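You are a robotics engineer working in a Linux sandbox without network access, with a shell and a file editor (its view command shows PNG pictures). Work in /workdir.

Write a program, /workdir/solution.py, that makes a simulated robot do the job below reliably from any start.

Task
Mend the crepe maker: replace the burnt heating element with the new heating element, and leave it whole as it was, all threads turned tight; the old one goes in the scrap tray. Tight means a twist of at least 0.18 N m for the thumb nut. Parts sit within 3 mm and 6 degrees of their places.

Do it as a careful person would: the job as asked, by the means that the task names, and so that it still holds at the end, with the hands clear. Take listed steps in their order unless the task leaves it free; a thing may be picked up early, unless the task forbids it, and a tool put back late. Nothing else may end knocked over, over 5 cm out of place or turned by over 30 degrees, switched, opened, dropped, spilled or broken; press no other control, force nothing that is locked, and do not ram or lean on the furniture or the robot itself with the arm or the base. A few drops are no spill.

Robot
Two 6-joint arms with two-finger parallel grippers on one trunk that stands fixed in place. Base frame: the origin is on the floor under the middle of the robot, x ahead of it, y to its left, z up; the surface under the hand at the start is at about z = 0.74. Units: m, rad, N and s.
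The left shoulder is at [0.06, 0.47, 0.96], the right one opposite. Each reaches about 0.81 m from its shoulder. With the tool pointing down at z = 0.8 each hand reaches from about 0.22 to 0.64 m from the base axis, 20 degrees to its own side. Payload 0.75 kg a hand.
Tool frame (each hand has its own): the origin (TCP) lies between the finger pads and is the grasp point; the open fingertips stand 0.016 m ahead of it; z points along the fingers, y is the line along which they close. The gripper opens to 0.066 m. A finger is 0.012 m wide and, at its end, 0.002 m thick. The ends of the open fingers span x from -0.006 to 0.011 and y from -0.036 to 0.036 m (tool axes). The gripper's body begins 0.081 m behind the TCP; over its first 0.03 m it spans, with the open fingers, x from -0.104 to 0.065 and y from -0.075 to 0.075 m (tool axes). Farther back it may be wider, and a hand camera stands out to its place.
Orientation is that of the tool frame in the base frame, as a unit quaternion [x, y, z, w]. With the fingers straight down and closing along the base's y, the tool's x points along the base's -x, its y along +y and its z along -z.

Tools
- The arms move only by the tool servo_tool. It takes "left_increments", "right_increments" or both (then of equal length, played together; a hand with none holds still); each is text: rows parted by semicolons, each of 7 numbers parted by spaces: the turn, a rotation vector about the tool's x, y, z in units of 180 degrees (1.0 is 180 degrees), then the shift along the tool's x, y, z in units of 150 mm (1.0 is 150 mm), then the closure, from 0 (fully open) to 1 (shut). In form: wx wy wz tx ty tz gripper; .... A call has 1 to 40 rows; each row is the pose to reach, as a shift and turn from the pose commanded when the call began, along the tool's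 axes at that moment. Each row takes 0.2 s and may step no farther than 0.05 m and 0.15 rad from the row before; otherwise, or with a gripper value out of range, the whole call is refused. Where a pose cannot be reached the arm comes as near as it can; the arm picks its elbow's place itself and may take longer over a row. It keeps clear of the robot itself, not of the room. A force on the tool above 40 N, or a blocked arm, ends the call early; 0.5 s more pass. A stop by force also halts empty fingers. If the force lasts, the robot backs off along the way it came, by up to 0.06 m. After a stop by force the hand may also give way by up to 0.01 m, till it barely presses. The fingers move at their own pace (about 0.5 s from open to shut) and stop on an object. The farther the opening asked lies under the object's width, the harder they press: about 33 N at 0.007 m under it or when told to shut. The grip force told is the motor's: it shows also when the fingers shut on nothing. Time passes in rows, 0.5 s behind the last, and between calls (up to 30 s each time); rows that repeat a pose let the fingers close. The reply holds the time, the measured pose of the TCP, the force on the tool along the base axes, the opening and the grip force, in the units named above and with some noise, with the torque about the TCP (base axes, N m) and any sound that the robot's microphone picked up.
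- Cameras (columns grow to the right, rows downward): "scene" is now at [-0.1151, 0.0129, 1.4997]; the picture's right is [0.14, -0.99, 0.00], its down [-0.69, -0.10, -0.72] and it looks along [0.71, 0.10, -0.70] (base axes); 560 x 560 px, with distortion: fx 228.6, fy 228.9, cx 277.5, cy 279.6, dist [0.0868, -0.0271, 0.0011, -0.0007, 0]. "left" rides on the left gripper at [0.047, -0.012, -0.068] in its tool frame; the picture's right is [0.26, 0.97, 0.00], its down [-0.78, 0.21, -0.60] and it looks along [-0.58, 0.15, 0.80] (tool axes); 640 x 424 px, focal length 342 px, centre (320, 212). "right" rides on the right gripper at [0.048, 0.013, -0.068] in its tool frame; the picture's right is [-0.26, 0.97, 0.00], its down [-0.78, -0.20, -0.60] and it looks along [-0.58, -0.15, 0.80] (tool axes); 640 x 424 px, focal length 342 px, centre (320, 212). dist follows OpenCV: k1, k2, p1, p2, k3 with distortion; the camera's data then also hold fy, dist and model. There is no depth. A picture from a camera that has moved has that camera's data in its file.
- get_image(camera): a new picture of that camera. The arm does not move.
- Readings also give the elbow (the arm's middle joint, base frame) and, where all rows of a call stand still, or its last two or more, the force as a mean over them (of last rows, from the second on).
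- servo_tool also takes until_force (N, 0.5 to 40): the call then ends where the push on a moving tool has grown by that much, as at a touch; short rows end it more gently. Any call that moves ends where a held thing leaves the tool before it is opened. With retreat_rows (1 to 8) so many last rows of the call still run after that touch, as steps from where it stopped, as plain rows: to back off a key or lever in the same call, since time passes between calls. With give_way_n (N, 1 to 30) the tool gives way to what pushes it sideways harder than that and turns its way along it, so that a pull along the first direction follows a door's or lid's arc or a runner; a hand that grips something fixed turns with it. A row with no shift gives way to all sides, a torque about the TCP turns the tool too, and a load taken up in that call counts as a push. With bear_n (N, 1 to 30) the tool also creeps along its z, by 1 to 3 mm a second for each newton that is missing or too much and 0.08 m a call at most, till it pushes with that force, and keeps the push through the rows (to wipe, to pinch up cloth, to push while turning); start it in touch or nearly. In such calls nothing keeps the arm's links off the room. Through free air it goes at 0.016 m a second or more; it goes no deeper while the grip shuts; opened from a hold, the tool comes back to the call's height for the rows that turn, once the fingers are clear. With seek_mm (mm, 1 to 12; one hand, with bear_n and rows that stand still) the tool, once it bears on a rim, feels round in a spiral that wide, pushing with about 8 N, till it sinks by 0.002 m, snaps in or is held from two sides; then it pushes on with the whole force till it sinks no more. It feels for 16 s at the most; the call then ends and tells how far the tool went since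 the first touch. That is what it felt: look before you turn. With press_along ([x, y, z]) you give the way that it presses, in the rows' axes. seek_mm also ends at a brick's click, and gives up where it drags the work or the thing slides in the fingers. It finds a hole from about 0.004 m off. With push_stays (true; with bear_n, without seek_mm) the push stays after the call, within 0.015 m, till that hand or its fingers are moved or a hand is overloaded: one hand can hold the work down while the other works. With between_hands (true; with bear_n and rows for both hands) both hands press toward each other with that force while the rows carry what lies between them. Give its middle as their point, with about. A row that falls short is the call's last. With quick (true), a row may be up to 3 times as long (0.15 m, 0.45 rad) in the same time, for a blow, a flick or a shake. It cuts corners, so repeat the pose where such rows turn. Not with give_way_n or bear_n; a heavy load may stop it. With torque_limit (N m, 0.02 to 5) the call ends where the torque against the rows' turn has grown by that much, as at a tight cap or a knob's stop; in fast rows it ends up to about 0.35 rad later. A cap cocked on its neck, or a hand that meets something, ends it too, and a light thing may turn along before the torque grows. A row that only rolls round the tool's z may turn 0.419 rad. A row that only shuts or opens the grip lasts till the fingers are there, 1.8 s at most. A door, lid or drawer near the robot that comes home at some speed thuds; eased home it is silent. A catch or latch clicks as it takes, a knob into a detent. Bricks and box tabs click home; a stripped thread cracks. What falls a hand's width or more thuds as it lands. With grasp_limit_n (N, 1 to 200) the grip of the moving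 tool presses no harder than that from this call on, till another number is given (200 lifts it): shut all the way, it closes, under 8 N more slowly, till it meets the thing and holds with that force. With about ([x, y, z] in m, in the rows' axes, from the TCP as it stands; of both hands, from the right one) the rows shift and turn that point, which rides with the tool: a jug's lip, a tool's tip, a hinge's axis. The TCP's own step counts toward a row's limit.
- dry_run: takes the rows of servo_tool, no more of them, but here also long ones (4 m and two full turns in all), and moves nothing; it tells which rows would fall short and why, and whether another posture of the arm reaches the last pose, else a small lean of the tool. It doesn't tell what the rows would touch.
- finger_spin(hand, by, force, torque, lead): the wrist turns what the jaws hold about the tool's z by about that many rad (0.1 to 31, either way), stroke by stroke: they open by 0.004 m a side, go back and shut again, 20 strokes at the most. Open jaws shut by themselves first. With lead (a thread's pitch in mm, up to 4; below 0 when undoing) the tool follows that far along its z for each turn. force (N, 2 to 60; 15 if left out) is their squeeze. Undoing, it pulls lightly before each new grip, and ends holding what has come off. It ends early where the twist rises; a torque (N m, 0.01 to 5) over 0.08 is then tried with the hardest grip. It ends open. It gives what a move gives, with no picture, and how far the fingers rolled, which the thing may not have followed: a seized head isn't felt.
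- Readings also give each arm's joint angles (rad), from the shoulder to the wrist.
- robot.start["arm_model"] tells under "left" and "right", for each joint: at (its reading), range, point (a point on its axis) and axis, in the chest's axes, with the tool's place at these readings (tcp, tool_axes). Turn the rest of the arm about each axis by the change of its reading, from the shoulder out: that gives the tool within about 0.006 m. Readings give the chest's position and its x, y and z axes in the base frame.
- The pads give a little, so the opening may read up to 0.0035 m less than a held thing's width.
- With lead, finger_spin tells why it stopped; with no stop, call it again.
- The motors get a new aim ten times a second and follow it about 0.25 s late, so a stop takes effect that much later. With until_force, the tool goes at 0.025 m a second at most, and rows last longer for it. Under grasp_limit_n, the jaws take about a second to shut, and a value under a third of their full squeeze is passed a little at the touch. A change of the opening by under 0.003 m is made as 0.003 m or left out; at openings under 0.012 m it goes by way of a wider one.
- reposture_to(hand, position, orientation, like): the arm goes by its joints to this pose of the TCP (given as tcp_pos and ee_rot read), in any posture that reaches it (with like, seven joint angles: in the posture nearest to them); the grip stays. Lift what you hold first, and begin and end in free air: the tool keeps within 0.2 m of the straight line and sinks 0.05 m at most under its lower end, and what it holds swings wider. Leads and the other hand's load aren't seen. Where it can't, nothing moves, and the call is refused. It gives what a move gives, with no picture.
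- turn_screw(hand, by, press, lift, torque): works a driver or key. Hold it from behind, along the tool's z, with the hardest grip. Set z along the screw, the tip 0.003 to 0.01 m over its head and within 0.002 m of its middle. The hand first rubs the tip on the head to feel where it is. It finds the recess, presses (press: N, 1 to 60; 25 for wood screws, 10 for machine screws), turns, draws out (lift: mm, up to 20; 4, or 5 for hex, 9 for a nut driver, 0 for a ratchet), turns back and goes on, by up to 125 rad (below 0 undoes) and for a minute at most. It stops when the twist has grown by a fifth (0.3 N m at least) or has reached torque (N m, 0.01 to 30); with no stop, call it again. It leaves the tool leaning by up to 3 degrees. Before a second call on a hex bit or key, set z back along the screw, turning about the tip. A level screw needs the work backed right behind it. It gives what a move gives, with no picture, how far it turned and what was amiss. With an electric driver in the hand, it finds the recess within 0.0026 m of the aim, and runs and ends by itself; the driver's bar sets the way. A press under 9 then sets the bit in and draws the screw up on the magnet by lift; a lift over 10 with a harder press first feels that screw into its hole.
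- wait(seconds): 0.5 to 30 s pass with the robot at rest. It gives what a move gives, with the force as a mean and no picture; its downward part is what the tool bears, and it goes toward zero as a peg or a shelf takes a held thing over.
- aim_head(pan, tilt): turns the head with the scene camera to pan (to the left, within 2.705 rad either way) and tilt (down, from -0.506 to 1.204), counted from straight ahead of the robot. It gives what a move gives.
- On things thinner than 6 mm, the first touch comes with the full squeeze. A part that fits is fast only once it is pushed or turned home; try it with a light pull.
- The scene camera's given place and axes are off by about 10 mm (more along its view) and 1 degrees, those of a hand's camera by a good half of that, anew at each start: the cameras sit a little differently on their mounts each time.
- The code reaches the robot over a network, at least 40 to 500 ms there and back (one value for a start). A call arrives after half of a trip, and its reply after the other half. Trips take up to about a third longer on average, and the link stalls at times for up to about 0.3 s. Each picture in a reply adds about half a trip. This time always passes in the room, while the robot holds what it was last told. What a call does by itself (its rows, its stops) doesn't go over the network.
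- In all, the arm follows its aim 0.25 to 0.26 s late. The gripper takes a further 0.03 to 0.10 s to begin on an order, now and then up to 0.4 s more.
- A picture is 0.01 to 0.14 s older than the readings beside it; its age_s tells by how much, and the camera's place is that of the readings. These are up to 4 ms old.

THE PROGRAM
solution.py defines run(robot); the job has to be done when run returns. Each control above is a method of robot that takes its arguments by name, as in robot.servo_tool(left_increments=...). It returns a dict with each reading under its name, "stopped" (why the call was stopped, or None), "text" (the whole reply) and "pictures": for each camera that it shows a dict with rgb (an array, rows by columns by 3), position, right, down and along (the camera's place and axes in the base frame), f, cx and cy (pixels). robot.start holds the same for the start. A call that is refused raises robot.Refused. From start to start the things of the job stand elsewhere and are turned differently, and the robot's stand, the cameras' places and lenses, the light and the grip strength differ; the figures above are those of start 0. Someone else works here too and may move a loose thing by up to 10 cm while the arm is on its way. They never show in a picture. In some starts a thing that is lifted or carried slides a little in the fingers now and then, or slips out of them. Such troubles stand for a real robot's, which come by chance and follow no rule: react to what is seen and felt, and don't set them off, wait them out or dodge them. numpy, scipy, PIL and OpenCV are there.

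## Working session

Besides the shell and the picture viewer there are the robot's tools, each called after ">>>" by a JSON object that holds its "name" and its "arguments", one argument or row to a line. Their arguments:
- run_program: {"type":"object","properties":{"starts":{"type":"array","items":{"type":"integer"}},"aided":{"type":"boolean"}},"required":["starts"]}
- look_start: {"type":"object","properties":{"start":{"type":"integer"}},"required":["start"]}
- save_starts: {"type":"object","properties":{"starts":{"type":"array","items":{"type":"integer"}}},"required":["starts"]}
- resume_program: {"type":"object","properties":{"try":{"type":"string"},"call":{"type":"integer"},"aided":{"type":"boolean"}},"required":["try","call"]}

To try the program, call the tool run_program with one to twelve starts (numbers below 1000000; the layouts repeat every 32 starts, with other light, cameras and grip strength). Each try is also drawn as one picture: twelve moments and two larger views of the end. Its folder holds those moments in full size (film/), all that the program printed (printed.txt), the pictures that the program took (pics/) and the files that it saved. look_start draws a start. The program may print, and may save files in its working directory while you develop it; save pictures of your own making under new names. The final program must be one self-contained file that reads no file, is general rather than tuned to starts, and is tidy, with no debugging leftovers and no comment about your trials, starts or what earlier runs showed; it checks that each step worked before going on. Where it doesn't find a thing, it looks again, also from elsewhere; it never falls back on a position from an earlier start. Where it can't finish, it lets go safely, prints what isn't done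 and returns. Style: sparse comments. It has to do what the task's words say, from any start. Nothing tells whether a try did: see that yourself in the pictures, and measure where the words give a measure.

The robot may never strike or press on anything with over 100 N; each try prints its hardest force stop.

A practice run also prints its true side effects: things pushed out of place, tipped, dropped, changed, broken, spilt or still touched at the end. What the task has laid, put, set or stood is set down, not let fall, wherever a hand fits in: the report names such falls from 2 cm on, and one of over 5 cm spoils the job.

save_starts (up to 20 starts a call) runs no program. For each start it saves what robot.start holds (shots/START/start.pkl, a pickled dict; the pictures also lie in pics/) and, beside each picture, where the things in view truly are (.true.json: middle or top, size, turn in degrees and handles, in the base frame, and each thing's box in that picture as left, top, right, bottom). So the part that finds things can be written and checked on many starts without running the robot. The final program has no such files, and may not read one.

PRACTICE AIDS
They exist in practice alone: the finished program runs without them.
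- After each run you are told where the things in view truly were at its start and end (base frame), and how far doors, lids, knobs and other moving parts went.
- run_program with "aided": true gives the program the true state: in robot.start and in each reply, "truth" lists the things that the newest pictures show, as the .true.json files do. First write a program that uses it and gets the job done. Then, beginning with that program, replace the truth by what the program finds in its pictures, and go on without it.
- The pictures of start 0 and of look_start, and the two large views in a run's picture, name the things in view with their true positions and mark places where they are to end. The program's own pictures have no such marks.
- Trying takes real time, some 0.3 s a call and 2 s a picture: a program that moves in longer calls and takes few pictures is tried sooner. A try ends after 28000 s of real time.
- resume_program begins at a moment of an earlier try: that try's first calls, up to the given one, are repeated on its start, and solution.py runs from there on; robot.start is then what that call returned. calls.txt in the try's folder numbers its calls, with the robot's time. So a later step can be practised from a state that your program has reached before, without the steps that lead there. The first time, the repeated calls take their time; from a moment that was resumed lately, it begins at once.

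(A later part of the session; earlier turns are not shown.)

```bash
cd /workdir/dev; cat src/30_shapes.py src/40_arm.py
```

```text
# ---------------------------------------------------------------- the things, in mm

MOUNT = {'left': tf((0.0476, -0.0126, -0.068), (-0.5435, -0.4183, 1.2643)),
         'right': tf((0.0476, 0.0126, -0.068), (-0.4479, -0.5818, 1.759))}


def finger_corners(opening, back):
    """The four corners of a finger's cross-section, back mm behind its tip."""
    y, z = opening / 2 / MM, 16 - back
    return np.array([(x, y + thick, z) for thick in (0.099 * back, 2.08 + 0.432 * back)
                     for x in (7.73 + 0.203 * back, -2.06 - 0.359 * back)])


def fingers_shape(opening):
    s = Shape(1.0)
    for mirror in ((1, 1, 1), (1, -1, 1)):
        tip, near, mid, far = (finger_corners(opening, back) * mirror for back in (0, 1, 26, 40))
        s.line(tip[0], tip[1])
        s.line(near[1], far[1])
        s.line(near[2], mid[2])
    return s


def mask_fingers(pic, mount, opening):
    for mirror in ((1, 1, 1), (1, -1, 1)):
        base = np.array([(x, opening / 2 / MM + y, z) for x in (-25, 30) for y in (4, 32) for z in (-22, -55)])
        for P in (np.vstack([finger_corners(opening, back) for back in (0, 62)]), base):
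            uv = pic.project(apply(inv(mount), P * mirror * MM))
            hull = cv2.convexHull(np.clip(uv, -5000, 5000).astype(np.int32))
            cv2.fillConvexPoly(pic.free, hull, 0)
            cv2.polylines(pic.free, [hull], True, 0, 7)


def housing_shape():
    s = Shape()
    s.box((-148, -117.9, 4.2), (148, 117.9, 60.8), r=3.5)
    for g in (-1, 1):
        s.line((147.7 * g, -114, 58.8), (147.7 * g, 114, 58.8))
        s.line((-144, 117.6 * g, 58.8), (144, 117.6 * g, 58.8))
    s.circle(0, 0, 60.5, 99.8)
    for x in (-130, 130):
        s.drum(x, 0, 11.9, 60.5, 103.4)
        s.drum(x, 0, 2.85, 103.4, 122, foot=False, top=False)
    s.drum(0, 0, 9, 61.5, 74.6, top=False)
    s.drum(0, 0, 2.85, 74.6, 97.5, foot=False, top=False)
    s.box((-21.8, -89.8, 60.5), (21.8, -60.2, 65.8), foot=False)
    return s


def disc_shape():
    s = Shape()
    s.drum(0, 0, 109.4, 33.2, 42.3)
    s.drum(0, 0, 107.7, 0, 33.2, top=False)
    return s


def plate_shape():
    s = disc_shape()
    for g in (-1, 1):
        s.box((100 * g, -17.9, 31), (165 * g, 17.9, 36.5))
        s.box((157.3 * g, -27.7, 21.2), (176.8 * g, 27.7, 41.6), r=3.7)
        s.circle(130 * g, 0, 36.6, 3.9)
    return s


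def nut_shape():
    s = Shape(1.0)
    s.drum(0, 0, 13.75, 6.3, 18.1)
    s.drum(0, 0, 7.6, 0, 6.3, top=False)
    for z in (0, 18.1):
        s.circle(0, 0, z, 3.05)
    return s


def bar_shape():
    s = Shape()
    s.box((-79.7, -10, 0), (79.7, 10, 10))
    for x in (-50, 0, 50):
        for z in (0, 10):
            s.circle(x, 0, z, 3.63)
    return s


def ring_shape():
    s = Shape()
    for side in (-1, 1):
        s.circle(0, 0, 4.2, 71.9, r=3.9, side=side)
    return s


def element_shape():
    s = ring_shape()
    s.weight = 2.5
    s.box((-19.9, -87.8, 0.5), (19.9, -62.1, 24.6))
    return s


def tray_shape():
    s = Shape(3.0)
    s.box((-110, -107.5, 0), (110, 107.5, 22))
    return s


def patch(x, y0, y1):
    """Points that cover a rectangle on the table."""
    axes = [np.linspace(a, b, int((b - a) / 18) + 2) for a, b in ((-x, x), (y0, y1))]
    return np.stack(np.meshgrid(*axes, [0.0]), -1).reshape(-1, 3) * MM


def hoops(*radii):
    angles = [np.linspace(0, 2 * np.pi, int(r / 2.5) + 2)[1:] for r in radii]
    return np.vstack([r * MM * np.c_[np.cos(a), np.sin(a), 0 * a] for r, a in zip(radii, angles)])


def attitudes(yaws, pitches, rolls=(0,)):
    return [rz(yaw * DEG) @ ry(pitch * DEG) @ rx(roll * DEG) for roll in rolls for pitch in pitches for yaw in yaws]


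HOUSING, PLATE, NUT, BAR = housing_shape(), plate_shape(), nut_shape(), bar_shape()
ELEMENT, TRAY = element_shape(), tray_shape()

# For finding a thing anew: its round core, its middle, and the ways in which it may have come to lie.
CORES = {ELEMENT: ring_shape(), PLATE: disc_shape()}
MIDDLES = {NUT: 12.2 * MM * Z, BAR: 5 * MM * Z, ELEMENT: 4.2 * MM * Z, PLATE: 33 * MM * Z, TRAY: 11 * MM * Z}
RESTS = {NUT: attitudes([0], (0, 46, 90, 180)), BAR: attitudes([0], [0], (0, 90)), ELEMENT: attitudes([0], [0])}
ATTITUDES = {NUT: attitudes([0], (0, 180)) + attitudes(range(0, 360, 30), (46, 90)),
             BAR: attitudes(range(0, 180, 8), (0, -22, 22, -45, 45), (0, 90)),
             ELEMENT: attitudes([0], [0]) + attitudes(range(0, 360, 45), (14, 28, 44)),
             PLATE: attitudes([0], [0]) + attitudes(range(0, 360, 45), (12, 24)),
             TRAY: attitudes(range(0, 90, 8), [0])}


# ---------------------------------------------------------------- the robot

class Trouble(Exception):
    pass


FRICTION = np.array([5, 9, 7, 4, 3, 6]) * 1e-3
SLACK = np.array([0, 20, 0, 0, 0, 6]) * 1e-3
STIFFNESS = np.array([75, 180, 180, 50, 130, 20])
ARM_DOUBT = [0.02, 0.012, 0.018, 0.05, 0.04, 0.05] + [0.7 * MM] * 3 + [0.2 * DEG] * 3
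OPEN = 0.066


def closure(opening):
    return float(np.clip(1 - opening / OPEN, 0, 1))


class Rig:
    def __init__(self, robot):
        self.robot, self.now = robot, robot.start
        self.state = np.zeros(24)
        self.doubt = np.diag(np.square(ARM_DOUBT * 2 + [0] * 6))
        self.anchor = np.eye(4)
        self.left, self.right = Arm(self, 'left', 0), Arm(self, 'right', 12)

    def call(self, tool, **arguments):
        self.now = {**self.now, **getattr(self.robot, tool)(**arguments)}
        return self.now

    def set_anchor(self, T):
        """Takes a thing that stands level at a known height, somewhere near T, as the mark to learn from."""
        self.anchor = flat(*T[:2, 3], TABLE, yaw_of(T))
        self.doubt[24:], self.doubt[:, 24:] = 0, 0
        self.doubt[24:, 24:] = np.diag(np.square([0.05, 0.05, 0.5 * MM, 0.1 * DEG, 0.1 * DEG, 0.3]))

    def picture(self, camera):
        return Picture(self.call('get_image', camera=camera)['pictures'][camera])

    def play(self, aims, free=False, **options):
        """Plays a list of commanded poses and finger openings for each arm. False if it was cut short."""
        count = max(len(steps) for steps in aims.values())
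        aims = {arm: arm.script(steps, count) for arm, steps in aims.items()}
        for k in range(0, count, 40):
            before = {arm: arm.q for arm in aims}
            rows = {arm.name + '_increments': arm.rows(path[k:k + 40]) for arm, path in aims.items()}
            reply = self.call('servo_tool', **rows, **options)
            cut = bool(reply['stopped']) or 'out of reach' in reply['text']
            for arm, path in aims.items():
                arm.aim = path[k:k + 40][-1][0]
                if cut:
                    arm.aim = arm.read_pose()
                elif free and k + 40 >= count:
                    arm.rebase(before[arm])
            for arm in aims:
                arm.check_load()
            if cut:
                return False
        return True

    def move(self, aims, free=False):
        if not self.play(aims, free):
            raise Trouble('a move was cut short (%s)' % (self.now['stopped'] or 'out of reach'))

    def ease(self, *arms):
        """Stops pressing."""
        self.play({arm: [blend(arm.aim, arm.read_pose(), t) for t in (0.5, 1)] for arm in arms})


class Arm:
    """One arm. Poses are true ones: what the joints read, corrected by what the camera has shown."""

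    def __init__(self, rig, name, first):
        self.rig, self.name, self.side, self.first = rig, name, SIDE[name], first
        self.aim = self.read_pose()
        self.grip = closure(self.opening)
        self.mount = MOUNT[name]
        self.way = np.zeros(6)
        self.load, self.carried, self.span = None, np.eye(4), 0.0
        self.views = 0

    @property
    def error(self):
        """Offsets of the six joints and of the camera's mount."""
        return self.rig.state[self.first:self.first + 12]

    def read(self, what):
        return self.rig.now[self.name + '_' + what]

    def read_pose(self):
        return tf(self.read('tcp_pos'), Rotation.from_quat(self.read('ee_rot')).as_rotvec())

    @property
    def opening(self):
        return self.read('opening')

    def joints_of(self, T):
        q = inverse(self.side, T)
        read = np.delete(self.read('joint angles'), 2)
        return q if np.abs(q - read).max() < 0.1 else read

    @property
    def q(self):
        return self.joints_of(self.read_pose())

    def true(self, q):
        return forward(self.side, q + self.error[:6])

    @property
    def pose(self):
        return self.true(self.q)

    @property
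    def load_pose(self):
        return self.camera(self.q) @ self.carried

    def placing(self, P):
        """The tool pose that brings the load to the pose P."""
        return P @ inv(self.load_pose) @ self.pose

    def solve(self, T):
        return inverse(self.side, T) - self.error[:6]

    def reaches(self, *poses, spare=0.0):
        q, margin = np.array([self.solve(T) for T in poses]), spare * np.array([0.1, 0.1, 0.45, 0.1, 0.1, 0.1])
        return bool(np.all(q > LOW + margin) and np.all(q < HIGH - margin))

    def holds(self, width):
        return abs(self.opening - width) < 0.0045

    def check_load(self):
        part = self.load
        if part and self.grip == 1 and self.opening < self.span - 0.006:
            part.pose, part.astray, self.load = self.load_pose, True, None
            raise Trouble('the %s has slipped out of the fingers' % part.name)

    def sag(self, q):
        """How far the joints have to be led to bear the load."""
        return jacobian(self.side, q)[2] * self.load.weight / STIFFNESS if self.load and self.load.weight else 0.0

    def lead(self):
        return self.joints_of(self.aim) - self.q - self.sag(self.q)

    def rebase(self, before):
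        """After a move through free air the command can only be a friction's breadth from the joints."""
        q, lead = self.q, np.clip(self.lead(), -1.4 * FRICTION, 1.4 * FRICTION)
        self.aim = forward(self.side, q + self.sag(q) + np.where(np.abs(q - before) > 0.012, self.way * FRICTION, lead))

    def script(self, steps, count):
        aim, out = self.aim, []
        for step in steps:
            if np.ndim(step):
                aim = step
            else:
                self.grip = closure(step)
            out.append((aim, self.grip))
        return out + out[-1:] * (count - len(out))

    def rows(self, script):
        back = inv(self.aim)
        return '; '.join(' '.join('%.6f' % v for v in (*rotvec(back @ T) / np.pi, *(back @ T)[:3, 3] / 0.15, grip))
                         for T, grip in script)

    def aims(self, joints):
        """Commands that lead each joint by its friction, so that the tool follows the path."""
        q, lead, out = self.q, np.clip(self.lead(), -2 * FRICTION, 2 * FRICTION), []
        for target in joints:
            moves = np.abs(target - q) > 2.5e-3
            self.way = np.where(moves, np.sign(target - q), self.way)
            lead = np.where(moves, self.way * FRICTION, lead)
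            q = np.where(moves, target, q)
            out.append(forward(self.side, q + lead + self.sag(q)))
        return out

    def straight(self, A, B, step):
        move = twist(inv(A) @ B)
        n = int(max(norm(move[:3]) / step, norm(move[3:]) / 0.1)) + 1
        return [self.solve(blend(A, B, k / n)) for k in range(1, n + 1)]

    def arc(self, A, B):
        """Joints from pose A to pose B that never dip below both; a long roll is made first, by itself."""
        a, b = self.solve(A), self.solve(B)
        n = int(max(np.abs(b - a)[:5].max() / 0.09, norm((B - A)[:3, 3]) / 0.03)) + 1
        excess = b[5] - a[5] - np.clip(b[5] - a[5], -0.06 * n - 0.3, 0.06 * n + 0.3)
        rolls = int(np.ceil(abs(excess) / 0.39))
        joints = [a + np.eye(6)[5] * excess * (k + 1) / rolls for k in range(rolls)]
        a = a + np.eye(6)[5] * excess
        for n in range(n, 99):
            poses = [self.true(a + (b - a) * k / n) for k in range(n + 1)]
            poses = [up(max(0, min(A[2, 3], B[2, 3]) - T[2, 3])) @ T for T in poses]
            steps = np.array([twist(inv(S) @ T) for S, T in zip(poses, poses[1:])])
            if norm(steps[:, :3]).max() < 0.033 and norm(steps[:, 3:]).max() < 0.115:
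                break
        return joints + [self.solve(T) for T in poses[1:]]

    def checked(self, joints):
        if np.isnan(joints).any() or (np.abs(np.clip(joints[-1], LOW, HIGH) - joints[-1]) > 0.1).any():
            raise Trouble('a pose is out of reach of the %s arm' % self.name)
        return self.aims(joints)

    def eased(self, joints):
        """Slows a fast path at its end, so that the arm does not run past it."""
        last = joints[-1] - ([self.q] + joints)[-2]
        fast = np.abs(last[:5]).max() > 0.028
        return self.checked(joints[:-1] + [joints[-1] - last * k for k in ((0.5, 0.17, 0) if fast else [0])])

    def path(self, poses, step=0.02):
        return self.eased([q for A, B in zip([self.pose] + list(poses), poses) for q in self.straight(A, B, step)])

    def above(self, T, height):
        """The pose T raised to a height, or as far as the arm reaches."""
        poses = (up(share * max(0, height - T[2, 3])) @ T for share in (1, 0.85, 0.7, 0.5, 0.25))
        return next((P for P in poses if self.reaches(P, spare=-0.3)), T)

    def route(self, T, height=0.0):
        """Up, across with the tool no lower than height, and down."""
        A, B = self.above(self.pose, height), self.above(T, height)
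        self.checked([self.solve(A), self.solve(B)])
        return self.eased(self.straight(self.pose, A, 0.03) * int(height > self.pose[2, 3]) + self.arc(A, B)
                          + self.straight(B, T, 0.03) * int(height > T[2, 3]))

    def swing(self, T, height=0.0):
        self.rig.move({self: self.route(T, height)}, free=True)

    def line(self, *poses, step=0.02, free=True):
        self.rig.move({self: self.path(poses, step)}, free)

    def fingers(self, opening):
        self.rig.play({self: [opening]})

    def joint_steps(self, point, shift, turn=None):
        """Steps of the shoulder and the wrist that shift a point held by the hand and turn it about the vertical."""
        J = jacobian(self.side, self.q + self.error[:6])
        J = np.vstack([J[:3] + np.cross(J[3:].T, point - self.pose[:3, 3]).T, J[5]])
        used, wanted = ([1, 3, 4], shift) if turn is None else ([1, 3, 4, 5], np.r_[shift, turn])
        steps = np.zeros(6)
        steps[used] = np.linalg.solve(J[:len(used), used], wanted)
        return steps

    def nudged(self, steps):
        """Commands for small steps of single joints; one that turns back first takes up its slack."""
        way = np.where(steps != 0, np.sign(steps), self.way)
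        start, self.way = self.joints_of(self.aim) + (way - self.way) / 2 * SLACK, way
        n = int(np.abs(steps).max() / 0.012) + 1
        return [forward(self.side, start + steps * k / n) for k in range(1, n + 1)]

    def pressing(self, T, force):
        """The command that holds the tool at T while it exerts a force."""
        q = self.solve(T)
        return forward(self.side, q + jacobian(self.side, q)[:3].T @ force / STIFFNESS)

    def settle(self, T, tolerance=1.8 * MM):
        for _ in range(2):
            miss = (self.pose - T)[:3, 3]
            if norm(miss) < tolerance:
                return
            if miss[2] > 4 * MM and self.read('force')[2] > 12:
                raise Trouble('the fingers have come down on something')
            self.line(T)

    def approach(self, T):
        """Lines up with the pose T and goes there along the fingers."""
        x, y, z = apply(inv(T), self.pose[:3, 3])
        self.line(*[T @ up(max(z, -0.025))] * int(np.hypot(x, y) > 4 * MM), T, step=0.012)
        self.settle(T)

    # the camera

    def camera(self, q):
        return self.true(q) @ tf(self.error[6:9], self.error[9:]) @ self.mount

    def look(self, mask=True):
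        pic = self.rig.picture(self.name)
        pic.q = self.q
        pic.pose = self.camera(pic.q)
        if mask:
            mask_fingers(pic, self.mount, self.opening)
        return pic

    def view(self, target, distance, yaw, pitch=0.0, row=0.25):
        """The tool pose that shows a point above the middle of the picture."""
        T = down((0, 0, 0), yaw, pitch)
        return tf(np.asarray(target) - apply(T @ self.mount, unit(np.array([0, -row, 1])) * distance)) @ T

    def find_mount(self):
        """Finds where the camera sits, from the fingers' outline at two openings."""
        prior, spread = inv(MOUNT[self.name]), np.array([4 * MM] * 3 + [0.4 * DEG] * 3)
        stiff = np.diag(spread ** -2)
        for opening in (OPEN, 0.036):
            self.fingers(opening)
            pic, shape = self.look(mask=False), fingers_shape(self.opening)
            starts = swing(pic, shape, prior, zooms=(0.88, 0.94, 1, 1.06, 1.12), keep=8) if opening == OPEN else [prior]
            fit = max((refine(pic, shape, T, stiff, prior=prior) for T in starts), key=lambda f: f.count)
            log('mount %.2f' % fit.share, mmdeg(MOUNT[self.name] @ fit.T))
            if fit.share < 0.8:
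                self.fingers(OPEN)
                return False
            prior, stiff = fit.T, stiff + fit.info
        self.mount = inv(prior)
        self.fingers(OPEN)
        return True

    def learn(self, pic, fit, creep=0.0):
        """Kalman update of the arms' offsets and the anchor's pose from a view of the anchor."""
        rig = self.rig
        P, joints = rig.doubt, np.arange(6) + self.first
        P[joints, joints] += 0.7e-3 ** 2
        P[[24, 25, 29], [24, 25, 29]] += np.square([1, 1, 6]) * creep ** 2
        state, anchor = rig.state, rig.anchor

        def residual(x):
            rig.state = state + x[:24]
            return twist(inv(fit.T) @ inv(self.camera(pic.q)) @ anchor @ tf(x[24:27], x[27:]))

        R = 4 * np.linalg.inv(fit.info + np.eye(6)) + np.diag(np.square([0.2 * MM] * 3 + [0.1 * DEG] * 3))
        x = np.zeros(30)
        for _ in range(2):
            r = residual(x)
            H = np.array([(residual(x + 1e-5 * e) - r) / 1e-5 for e in np.eye(30)]).T
            K = P @ H.T @ np.linalg.inv(H @ P @ H.T + R)
            x = K @ (H @ x - r)
        rig.state, rig.anchor = state + x[:24], anchor @ tf(x[24:27], x[27:])
        rig.doubt = P - K @ H @ P
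        self.views += 1
        pic.pose = self.camera(pic.q)
```

```bash
cd /workdir/dev; cat src/45_table.py src/50_planner.py src/55_looking.py
```

```text
# ---------------------------------------------------------------- the table, from the scene camera

CELL = 0.005
GRID = np.stack(np.meshgrid(np.arange(0.1, 1.1, CELL), np.arange(-1.1, 1.1, CELL), [TABLE], indexing='ij'), -1)[:, :, 0]


def cells(P):
    index = np.round((P[..., :2] - GRID[0, 0, :2]) / CELL).astype(int)
    return np.clip(index[..., 0], 0, GRID.shape[0] - 1), np.clip(index[..., 1], 0, GRID.shape[1] - 1)


def distances(mask):
    return np.minimum(cv2.distanceTransform((~mask).astype(np.uint8), cv2.DIST_L2, 5), 1000) * CELL


def opened(mask, width):
    kernel = cv2.getStructuringElement(cv2.MORPH_ELLIPSE, (int(width / CELL) | 1,) * 2)
    return cv2.morphologyEx(mask.astype(np.uint8), cv2.MORPH_OPEN, kernel) > 0


def stretch(flags, index):
    """The first and last index of the unbroken run of true flags round an index."""
    gaps = np.flatnonzero(~flags)
    return gaps[gaps < index].max(initial=-1) + 1, gaps[gaps > index].min(initial=len(flags)) - 1


class Table:
    """A top view of the table: its edges, the red tray, grey rings, and how far each place is from other things."""

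    def __init__(self, pic, known, M):
        uv = pic.pixel(GRID)
        r, g, b = cv2.split(np.log(cv2.GaussianBlur(pic.sample(uv, pic.rgb).astype(np.float32), (0, 0), 0.7) + 3))
        hidden = np.zeros(g.shape, np.uint8)
        for points in known:
            shadow = np.array(cells(pic.on_level(pic.pixel(points), TABLE))[::-1]).T
            cv2.fillConvexPoly(hidden, cv2.convexHull(shadow), 1)
        hidden = distances(hidden > 0) < 0.025
        beside = ~hidden & (np.abs(GRID[..., :2] - M[:2, 3]) < (0.08, 0.5)).all(-1)
        self.light, self.grey, red = (c - np.median(c[beside]) for c in (g, b - r, r - g))
        wood = (np.abs(self.grey) < 0.25) & (np.abs(red) < 0.15) & (self.light > -0.8) & pic.usable(uv)
        red = opened(red > 0.45, 0.03)
        hidden |= distances(red) < 0.035
        other = opened(~(wood | hidden), 0.06)
        i, j = cells(M[:3, 3])
        front = stretch(other[:, j - 80:j + 80].mean(1) < 0.4, i - 20)[0]
        right, left = stretch(other[front + 6:front + 46].mean(0) < 0.6, j)
        self.low, self.high = GRID[front + 1, right + 1, :2], GRID[-1, left - 1, :2]
        top = distances(~self.over(GRID)) > 0.03
        self.room = distances(opened(other & top, 0.05))
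        self.bare = top & ~hidden
        self.tray = self.find_tray(red & top)

    def over(self, P, overhang=0.0):
        return ((P[..., :2] > self.low - overhang) & (P[..., :2] < self.high + overhang)).all(-1)

    def find_tray(self, red):
        blobs = [b for b in cv2.findContours(red.astype(np.uint8), cv2.RETR_EXTERNAL, cv2.CHAIN_APPROX_NONE)[0]
                 if 0.025 < cv2.contourArea(b) * CELL ** 2 < 0.08]
        if not blobs:
            return None
        (j, i), _, angle = cv2.minAreaRect(max(blobs, key=cv2.contourArea))
        return flat(*GRID[round(i) - 2, round(j)], wrap(-4 * angle * DEG) / 4)

    def rings(self):
        """Likely poses of an element: a thin grey ring on bare wood, with a light block on it."""
        r = np.hypot(*np.mgrid[-20:21, -20:21]) * CELL / MM
        ring, around = np.abs(r - 72) < 5, (np.abs(r - 72) > 12) & (r < 96)
        grey = np.clip(self.grey, -0.1, 0.3)
        score = cv2.filter2D(grey, -1, ring / ring.sum() - 1.5 * around / around.sum()) * self.bare
        peaks = np.argwhere((score == cv2.dilate(score, np.ones((21, 21)))) & (score > 0.05))
        block, poses = cv2.GaussianBlur(grey * (self.light > -0.15), (0, 0), 2.5), []
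        for i, j in sorted(peaks, key=lambda k: -score[tuple(k)])[:3]:
            options = np.array([flat(*GRID[i, j], yaw) for yaw in np.arange(0, 360, 5) * DEG])
            poses.append(options[block[cells(options[:, :3] @ (0, -0.075, 0, 1) + 0.008 * X)].argmax()])
        return poses


# ---------------------------------------------------------------- the parts, and where they can be held and laid

PAD = np.array([0.0026, 0, 0.016])
CLEAR = TABLE + 0.19
HAND_BOXES = np.array([[(-104, -75, -160), (70, 75, -81)], [(-35, -60, -81), (75, 60, -45)]]) * MM
HAND_CORNERS = np.array([(x, y, hi[2]) for lo, hi in HAND_BOXES for x in (lo[0], hi[0]) for y in (lo[1], hi[1])])
HAND_RIM = np.array([(x, y, -0.09) for x in (-0.104, -0.02, 0.07) for y in (-0.075, 0, 0.075)])
MAKER_FOOT = patch(147, -117, 117)


def tips(p, yaw=0.0, pitch=0.0):
    return down(p, yaw, pitch) @ tf(-PAD)


def raised(T):
    return up(max(0.0, CLEAR - T[2, 3])) @ T


def opening_for(width, spare=1.0):
    return width + min(0.008 + 0.01 * min(spare, 1), 0.8 * width)


def finger_points(opening):
    P = np.vstack([finger_corners(min(opening, OPEN), back) for back in range(0, 61, 15)]) * MM
    return np.vstack([P, P * (1, -1, 1)])


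def bearing(arm, point):
    return np.arctan2(*(point - shoulder(arm.side))[1::-1])


class Part:
    """A part: the room it needs on the table, its seat in the maker, the spot where it is held and its size there (mm)."""

    def __init__(self, name, shape, foot, seat=(0, 0, 0), spot=(0, 0, 0), size=(0, 0, 0), alike=1, pitches=(), weight=0.0):
        self.name, self.shape, self.foot, self.weight, self.middle = name, shape, foot, weight, MIDDLES[shape]
        self.seat, self.spot, self.size = tf(np.array(seat) * MM), np.array(spot) * MM, np.array(size) * MM
        self.width, self.heart = self.size[1], np.maximum(self.spot, (-1, -1, 0.005))
        self.turns = [rz(2 * np.pi * k / alike) for k in range(alike)]
        yaws = (0, np.pi) if alike == 1 else (0,)
        self.upright = [tips(self.spot, yaw) for yaw in yaws]
        self.grips = self.upright + [tips(self.heart, yaw, pitch) for pitch in pitches for yaw in yaws]
        self.pose, self.park = None, None
        self.fitted, self.astray = True, False

    @property
    def centre(self):
        return apply(self.pose, self.middle)

    def span(self, grip):
        """Its width between the fingers."""
        return self.size[np.abs(grip[:3, 1]).argmax()]

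    def rest(self, pose):
        """The attitude in which it comes to rest from a pose."""
        return max(RESTS[self.shape], key=lambda A: A[2, :3] @ pose[2, :3])

    def tumbled(self, pose):
        return self.rest(pose)[2, 2] < 0.9

    def variants(self, pose):
        """A pose; for a round part, those that are the same to it and have the y axis level."""
        if self.shape is not NUT:
            return [pose]
        yaws = np.arange(12) * np.pi / 6 if abs(pose[2, 2]) > 0.94 else [np.arctan2(pose[1, 2], pose[0, 2])]
        return [flat(*apply(pose, self.middle), yaw) @ ry(tilt_of(pose)) @ tf(-self.middle) for yaw in yaws]

    def grounded(self, attitude):
        """The pose, relative to a place on the table, in which the part touches it in this attitude."""
        T = tf(w=rotvec(attitude)) @ tf(-self.middle)
        return up(-self.shape.cloud(T)[:, 2].min()) @ T


class Planner:
    def __init__(self, robot):
        self.rig = Rig(robot)
        self.arms = self.left, self.right = self.rig.left, self.rig.right
        self.plate = Part('plate', PLATE, np.vstack([hoops(20, 50, 80, 109), patch(177, -35, 35)]), (0, 0, 72.5),
                          (167, 0, 29.5), (19.5, 55.4, 20.4), weight=5.2)
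        self.nuts = [Part(name + ' thumb nut', NUT, hoops(14, 32), (x, 0, z), (0, 0, 10), (27, 27, 18), 12, (0.3, 0.6, -0.3))
                     for name, x, z in (('left', -130, 109), ('right', 130, 109), ('inner', 0, 84.4))]
        self.bar = Part('clamp bar', BAR, np.vstack([patch(80, -10, 10), patch(15, -28, 28)]), (0, 0, 74.4), (0, 0, 3),
                        (160, 20, 10), pitches=(0.3, -0.3, 0.6))
        self.old, self.new = (Part(name + ' element', ELEMENT, np.vstack([hoops(74), patch(20, -105, -47)]), (0, 0, 66),
                                   (0, -75, 11), (39.8, 25.7, 24), pitches=(0.2, 0.35, 0.5, 0.6, 0.7, -0.3, -0.6))
                              for name in ('burnt', 'new'))
        self.tray = Part('scrap tray', TRAY, patch(110, -108, 108), alike=4)
        self.new.fitted = self.tray.fitted = False
        self.parts = [self.plate, self.new, self.old, self.bar, *self.nuts, self.tray]
        self.table, self.home, self.makers = None, None, {}

    def seat(self, part):
        return self.rig.anchor @ part.seat

    def maker(self, parts=None):
        """The shape of the housing with these parts, or with those that are fitted now."""
        parts = tuple(p for p in self.parts if p.fitted) if parts is None else tuple(parts)
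        if parts not in self.makers:
            self.makers[parts] = Shape().join(HOUSING)
            for part in parts:
                self.makers[parts].join(part.shape, part.seat[:3, 3])
        return self.makers[parts]

    def lying(self, *besides):
        return [p for p in self.parts if not p.fitted and p.pose is not None and p not in besides
                and all(arm.load is not p for arm in self.arms)]

    def things(self, *besides):
        """The shapes and poses of the maker and of the parts that lie about."""
        return [(self.maker(), self.rig.anchor)] + [(p.shape, p.pose) for p in self.lying(self.tray, *besides)]

    def footprints(self, *besides):
        return [apply(self.rig.anchor, MAKER_FOOT)] + [apply(p.pose, p.foot) for p in self.lying(*besides)]

    def can(self, arm, T, spare=1.0, things=(), opening=OPEN):
        """Whether a hand can come down to T, clear of the table, of what stands on it and of these things."""
        if not arm.reaches(T, raised(T), raised(T @ up(-0.035)), (T + raised(T)) / 2, spare=spare):
            return False
        fingers = finger_points(opening)
        if apply(T, np.vstack([fingers, HAND_CORNERS]))[:, 2].min() < TABLE + 0.5 * MM:
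            return False
        if self.table.room[cells(apply(T, HAND_RIM))].min() < 0.012 * spare:
            return False
        for shape, P in things:
            if np.any(shape.distance(apply(inv(P) @ T, fingers)) < spare * (0.005 - 0.15 * fingers[:, 2])):
                return False
            Q = shape.cloud(inv(T) @ P)
            if any(((Q > lo - 0.012 * spare) & (Q < hi + 0.012 * spare)).all(1).any() for lo, hi in HAND_BOXES):
                return False
        return True

    def holdable(self, arm, part, P, grip, spare=1.0, M=None):
        """Of the poses that are all the same as P for this part, the one that suits the wrist best, or None."""
        cover = [] if part in (self.bar, self.nuts[2]) else [self.plate, *self.nuts[:2]]
        things = self.things(part) if M is None else [(self.maker(cover), M)]
        poses = sorted((P @ turn for turn in part.turns), key=lambda Q: abs(np.nan_to_num(arm.solve(Q @ grip)[5])))
        return next((Q for Q in poses if self.can(arm, Q @ grip, spare, things, opening_for(part.span(grip), spare))), None)

    def grips_at(self, arm, part, P, grips=None, spare=1.0, M=None):
        return [G for G in (part.grips if grips is None else grips) if self.holdable(arm, part, P, G, spare, M) is not None]

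    def handle_grip(self, arm, *places, M=None, spare=1.0):
        """How a hand can hold its handle of the plate at all of these places, or None."""
        things = [(HOUSING, self.rig.anchor if M is None else M)]
        for pitch in (0.2, 0.35, 0.5, 0.62, 0.72):
            grip = tips(self.plate.spot * (-arm.side, 1, 1), np.pi * (arm.side < 0), pitch)
            if all(self.can(arm, P @ grip, spare, things) for P in places):
                return grip
        return None

    def room_beside(self, taken):
        mask = np.zeros(GRID.shape[:2], bool)
        mask[cells(np.vstack(taken))] = True
        return np.minimum(distances(mask), self.table.room)

    def free_places(self, foot, near, yaws, taken, gap, overhang=0.0, reach=0.4):
        """Level poses at which a footprint is clear of the points taken, the nearest and the first yaws first."""
        room, middles = self.room_beside(taken), GRID[::3, ::3].reshape(-1, 3)
        middles = middles[(norm(middles[:, :2] - near) < reach) & self.table.over(middles)]
        found = []
        for k, yaw in enumerate(yaws):
            P = middles[:, None] + apply(rz(yaw), foot)
            free = middles[self.table.over(P, overhang).all(1) & (room[cells(P)].min(1) > gap)]
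            found += [(cost + 0.004 * k, *p, yaw) for cost, p in zip(norm(free[:, :2] - near), free)]
        return (flat(*row[1:]) for row in sorted(found))

    def plate_park(self, M, spare=1.0):
        """Where both hands can set the plate down, to the right of the maker at M."""
        seat = M @ self.plate.seat
        if any(self.handle_grip(arm, seat, M=M, spare=spare) is None for arm in self.arms):
            return None
        taken = [apply(M, MAKER_FOOT)] + [apply(p.pose, p.foot) for p in self.lying(self.plate, self.new)]
        places = self.free_places(self.plate.foot, (self.table.low[0] + 0.12, M[1, 3] - 0.44),
                                  np.array([-90, -82, -98, -74, -106]) * DEG, taken, 0.014, 0.012, 0.25)
        return next((P for P in places if all(self.handle_grip(arm, seat, P, M=M, spare=spare) is not None
                                              for arm in self.arms)), None)

    def parks(self, M, spare=1.0):
        """Places for all parts that still have to be laid aside while the maker stands at M, or None."""
        found, beside = {}, apply(M, (-0.2, 0, 0))[:2]
        if self.plate.fitted:
            found[self.plate] = self.plate_park(M, spare)
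            if found[self.plate] is None:
                return None
        for part in (self.new, self.old, self.bar, *self.nuts):
            if part.park is None or part.fitted:
                others = {**{p: p.pose for p in self.lying(self.new if self.new.park is None else None)}, **found}
                taken = [apply(M, MAKER_FOOT)] + [apply(P, p.foot) for p, P in others.items()]
                yaws = np.array([-90, 90, 0, 180, -45, 135, 45, -135][:8 // len(part.turns) or 1]) * DEG
                places = self.free_places(part.foot, beside, yaws, taken, 0.01 + 0.006 * spare,
                                          -0.03 * spare * (part.shape is NUT))
                found[part] = next((P for P in places if self.grips_at(self.left, part, P, part.grips[:1], spare, M)), None)
                if found[part] is None:
                    return None
        return found

    def workable(self, M, spare):
        nuts = [tips((M @ nut.seat)[:3, 3], yaw_of(M)) for nut in self.nuts]
        return all(self.can(self.left, T, spare) for T in nuts) and self.parks(M, spare) is not None

    def bench(self):
        """A pose of the maker, before the left arm, that leaves leeway for the work."""
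        front, left = self.table.low[0], self.table.high[1]
        near = (front + 0.14 - 0.2 * max(0, front - 0.25), np.clip(left - 0.46, 0.19, 0.235))
        yaws = np.array([-97, -90, -104]) * DEG
        places = list(self.free_places(MAKER_FOOT, near, yaws, self.footprints()[1:], 0.01, 0.018, 0.1))
        for spare in (1.3, 0.9, 0.5):
            for M in places[:4] + places[4:100:8]:
                if self.workable(M, spare):
                    return M
        return None


# ---------------------------------------------------------------- looking

HEAD_POSES = [(0.0, 0.8), (0.3, 0.9), (-0.3, 0.9)]


class Looking(Planner):
    maker_missed = False

    def rest(self, *arms):
        """Takes hands out of the way and out of the scene camera's view."""
        poses = {arm: down((0.2, 0.7 * arm.side, 0.99), 0.5 * arm.side) for arm in arms}
        routes = {arm: arm.route(T, CLEAR) for arm, T in poses.items() if norm((T - arm.pose)[:3, 3]) > 0.05}
        if routes:
            self.rig.move(routes, free=True)

    def alone(self, arm):
        self.rest(*(other for other in self.arms if other is not arm))

    def face(self, arm, target, distance, turn=0.0, low=False):
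        """Points the camera of an empty hand at a target, if the arm can: from above, or from low down and aslant."""
        pitches = (0.2, 0, 0.4) * low + (-0.15, 0, 0.2, 0.4, 0.6, 0.8)
        views = [arm.view(target, distance, bearing(arm, target) + t, p) for t in (turn, turn / 2, 0) for p in pitches]
        for T in [T for T in views if low and self.can(arm, T, 1.5, self.things())] + [raised(T) for T in views]:
            if self.can(arm, T, 0.7):
                self.alone(arm)
                arm.grip = 0.0
                arm.swing(T, CLEAR)
                return True
        return False

    def see_load(self, arm, pic):
        for spread, reach in ((HELD, 18), (4 * HELD, 60)):
            fit = find(pic, arm.load.shape, arm.load_pose, spread, reach=reach)
            log('load %.2f %d' % (fit.share, fit.count), reach, mmdeg(inv(arm.carried) @ fit.T), 'tilt %.1f' % (tilt_of(pic.pose @ fit.T) / DEG))
            if fit.share > (0.56 if arm.load is self.plate else 0.65):
                arm.carried = fit.T
                return True
        return False

    def see(self, arm, need=False, moved=False):
        """Looks with a hand's camera, and notes where its load is and, if it shows, the maker."""
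        pic, M = arm.look(), self.rig.anchor
        load_seen = not arm.load or self.see_load(arm, pic)
        hiding = [(arm.load.shape, arm.load_pose)] if arm.load else []
        tries = [(ROUGH, 84)] if moved or arm.views < 2 else [(TRACKED, 12), (ROUGH, 60)][:1 + need]
        for spread, reach in tries:
            fit = find(pic, self.maker(), M, spread, hiding, reach)
            pic.maker_seen = fit.share > 0.66 and fit.count > (120 if reach > 20 else 70)
            if pic.maker_seen:
                if moved:
                    self.rig.set_anchor(M)
                arm.learn(pic, fit, 0.3 * MM if reach != 60 else 10 * MM)
                break
        log('maker %.2f %d' % (fit.share, fit.count), reach, mmdeg(inv(M) @ self.rig.anchor), mmdeg(inv(self.rig.anchor) @ pic.pose @ fit.T))
        if need and not (pic.maker_seen and load_seen):
            self.maker_missed = load_seen
            raise Trouble('the %s is not where it was expected' % ('maker' if load_seen else arm.load.name))
        return pic

    def match(self, pic, part, guess, spread, reach=18, hiding=()):
        """Fits a part near a guess: level if that will do, else at any tilt."""
        fit = Fit(guess, None)
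        if tilt_of(guess) < 0.3:
            fit = find(pic, part.shape, levelled(guess, part.middle), spread, hiding, reach)
        if fit.share < 0.85 and not part.fitted and part is not self.tray:
            tilted = find(pic, part.shape, guess, LOOSE, hiding, reach)
            fit = tilted if tilted.count > 1.12 * fit.count else fit
        return fit

    def is_twin(self, part, P):
        """Whether a part of the same shape is known to be at P."""
        poses = [self.seat(p) if p.fitted else p.pose for p in self.parts if p is not part and p.shape is part.shape]
        return any(Q is not None and norm(apply(P - Q, part.middle)) < 0.016 for Q in poses)

    def spot(self, arm, pic, part, spread=LYING, reach=18, guess=None):
        """Finds a part near where it is thought to be."""
        guess = part.pose if guess is None else guess
        fit = self.match(pic, part, guess, spread, reach)
        P = pic.pose @ fit.T
        log('spot', part.name, '%.2f %d' % (fit.share, fit.count), mmdeg(inv(guess) @ P))
        if fit.share < (0.68 if tilt_of(guess) < 0.3 else 0.6) or fit.count < 30 or self.is_twin(part, P):
            return False
        points = part.shape.cloud()
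        nearest = points[norm(apply(P, points) - arm.pose[:3, 3]).argmin()]
        part.pose, part.astray = levelled(P, nearest) if part.fitted or tilt_of(P) < 3 * DEG else P, False
        return True

    def lose(self, part, where):
        part.fitted, part.astray = False, True
        raise Trouble('the %s is not %s' % (part.name, where))

    # the scene camera

    def scene(self, attempt=0):
        self.rest(*self.arms)
        if attempt:
            pan, tilt = HEAD_POSES[attempt - 1]
            self.rig.call('aim_head', pan=pan, tilt=tilt)
        return self.rig.picture('scene')

    def find_maker(self):
        """Finds the maker with the scene camera, and then from near by. It has its socket toward the robot."""
        poses = [tf((0.55, 0, TABLE)) @ A for A in attitudes(range(-175, 0, 7), [0])]
        for attempt in range(len(HEAD_POSES) + 1):
            pic, shape = self.scene(attempt), self.maker()
            guesses = scan(pic, shape, poses, (0.25, 0.6), 5)
            fit = max((find(pic, shape, T, FAR) for T in guesses), key=lambda f: f.share * f.count)
            log('scene maker %.2f %d' % (fit.share, fit.count), mmdeg(pic.pose @ fit.T))
            if fit.share < 0.55:
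                continue
            self.rig.set_anchor(pic.pose @ fit.T)
            self.table = self.read_table(pic)
            seen = [self.face(self.left, apply(self.rig.anchor, (x, 0, 0.1)), distance, turn)
                    and self.see(self.left, moved=x == 0).maker_seen
                    for x, distance, turn in ((0, 0.33, 0), (0.02, 0.26, -0.9), (-0.1, 0.2, 1.0))]
            if sum(seen) >= 2:
                self.table, self.maker_missed = self.read_table(pic), False
                return
        raise Trouble('the maker cannot be found')

    def read_table(self, pic):
        """Sets the scene camera's aim right by the maker, and maps the table."""
        M, shape, middle = self.rig.anchor, self.maker(), (0, 0, 0.07)
        fit = find(pic, shape, M, FAR)
        log('table: maker %.2f %d' % (fit.share, fit.count), mmdeg(inv(M) @ pic.pose @ fit.T))
        if fit.share > 0.55:
            pic.pose = pic.pose @ tf(w=np.cross(unit(apply(fit.T, middle)), unit(apply(inv(pic.pose) @ M, middle))))
        return Table(pic, [shape.cloud(M)] + [PLATE.cloud(p.pose) for p in self.lying() if p is self.plate], M)

    def suggested(self, part):
        """Where the last scene picture shows something like the part."""
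        twins = [p.pose for p in self.lying(part) if p.shape is part.shape]
        poses = self.table.rings() if part.shape is ELEMENT else [self.table.tray] if part is self.tray else []
        return [P for P in poses if P is not None and all(norm((P - Q)[:2, 3]) > 0.05 for Q in twins)]

    def survey(self, *parts):
        for attempt in range(len(HEAD_POSES) + 1):
            if attempt or not parts:
                self.table = self.read_table(self.scene(max(0, attempt - 1)))
            if all(self.suggested(part) for part in parts):
                for part in parts:
                    part.pose, part.astray = self.suggested(part)[0], True
                log('table', self.table.low, self.table.high, [mmdeg(part.pose) for part in parts])
                return
        raise Trouble('the %s cannot be found' % ' or the '.join(part.name for part in parts))

    # finding a part that has gone astray

    def recognise(self, pic, part, near, size):
        """The pose of a part that rests, in any attitude and on anything, within size of a point; or None."""
        shape, core, things = part.shape, CORES.get(part.shape, part.shape), self.things(part)
        for other, P in things:
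            pic.blank(other, P)
        heights = [0] if part is self.tray else np.arange(0, 0.135, 0.03 if core is shape else 0.016)
        poses = [tf((*near[:2], TABLE + part.middle[2] + h)) @ A @ tf(-part.middle) for h in heights for A in ATTITUDES[shape]]
        poses = [P for P in poses if core.cloud(P)[:, 2].min() > TABLE - 0.012]
        guesses = scan(pic, core, poses, size, 5 if shape is NUT else 9, keep=12)
        fits = [self.match(pic, part, P if core is shape else spin(pic, shape, core, P), LYING * (1, 1, 4, 2, 2, 2), 18, things)
                for P in guesses]
        for fit in sorted(fits, key=lambda f: -f.merit):
            P = pic.pose @ fit.T
            gaps = [shape.cloud(P)[:, 2].min() - TABLE] + [other.distance(shape.cloud(inv(T) @ P)).min() for other, T in things]
            shown = in_view(pic, shape, fit.T)
            log('seek', part.name, '%.2f %d shown %.2f gap %.1f' % (fit.share, fit.count, shown, min(gaps) * 1e3), np.round(apply(P, part.middle) * 1e3), 'tilt %.0f' % (tilt_of(P) / DEG))
            if (fit.share > 0.62 and fit.count > 25 and abs(min(gaps)) < 0.012 and not self.is_twin(part, P)
                    and shown > (0.35 if part in (self.plate, self.tray) else 0.6)):
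                return P
        return None

    def guesses(self, part):
        """Where it was, where the scene camera suggests, and round about."""
        middle = np.r_[part.centre[:2], TABLE]
        yield middle
        if part.shape is ELEMENT or part is self.tray:
            self.survey()
            yield from (P[:3, 3] for P in self.suggested(part))
        for radius, count in ((0.09, 4), (0.2, 7), (0.34, 10)):
            for angle in (np.arange(count) + 0.5) * 2 * np.pi / count:
                yield middle + radius * rz(angle)[:3, 0]

    def search(self, part):
        """Looks for a part with the hand cameras, and makes sure of it from another side."""
        far = 0.34 if part in (self.plate, self.tray) else 0.28
        near = 0.16 if part.shape is NUT else far - 0.03
        for point in self.guesses(part):
            arms = sorted(self.arms, key=lambda arm: norm(point - shoulder(arm.side)))
            aim = np.minimum(point, (self.table.low[0] + 0.36, 1, 1))
            arm = self.table.over(point, 0.03) and next((arm for arm in arms if self.face(arm, aim, far)), None)
            P = self.recognise(self.see(arm), part, point, 0.13) if arm else None
            for turn in () if P is None else (0.9, -0.9):
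                centre = apply(P, part.middle)
                if part is self.tray:
                    Q = P
                elif self.face(arm, centre, near, turn, low=part.shape is NUT):
                    Q = self.recognise(self.see(arm), part, centre, 0.035)
                else:
                    break
                if Q is not None and norm(apply(Q, part.middle) - centre) < 0.03:
                    flipped = part is self.bar and Q[2, 2] > 0.7 and Q[:3, 0] @ part.pose[:3, 0] < 0
                    Q = levelled(Q, part.middle) if tilt_of(Q) < 3 * DEG else Q
                    part.pose, part.astray = Q @ rz(np.pi * flipped), False
                    log('found', part.name, mmdeg(part.pose))
                    return
        raise Trouble('the %s cannot be found' % part.name)
```

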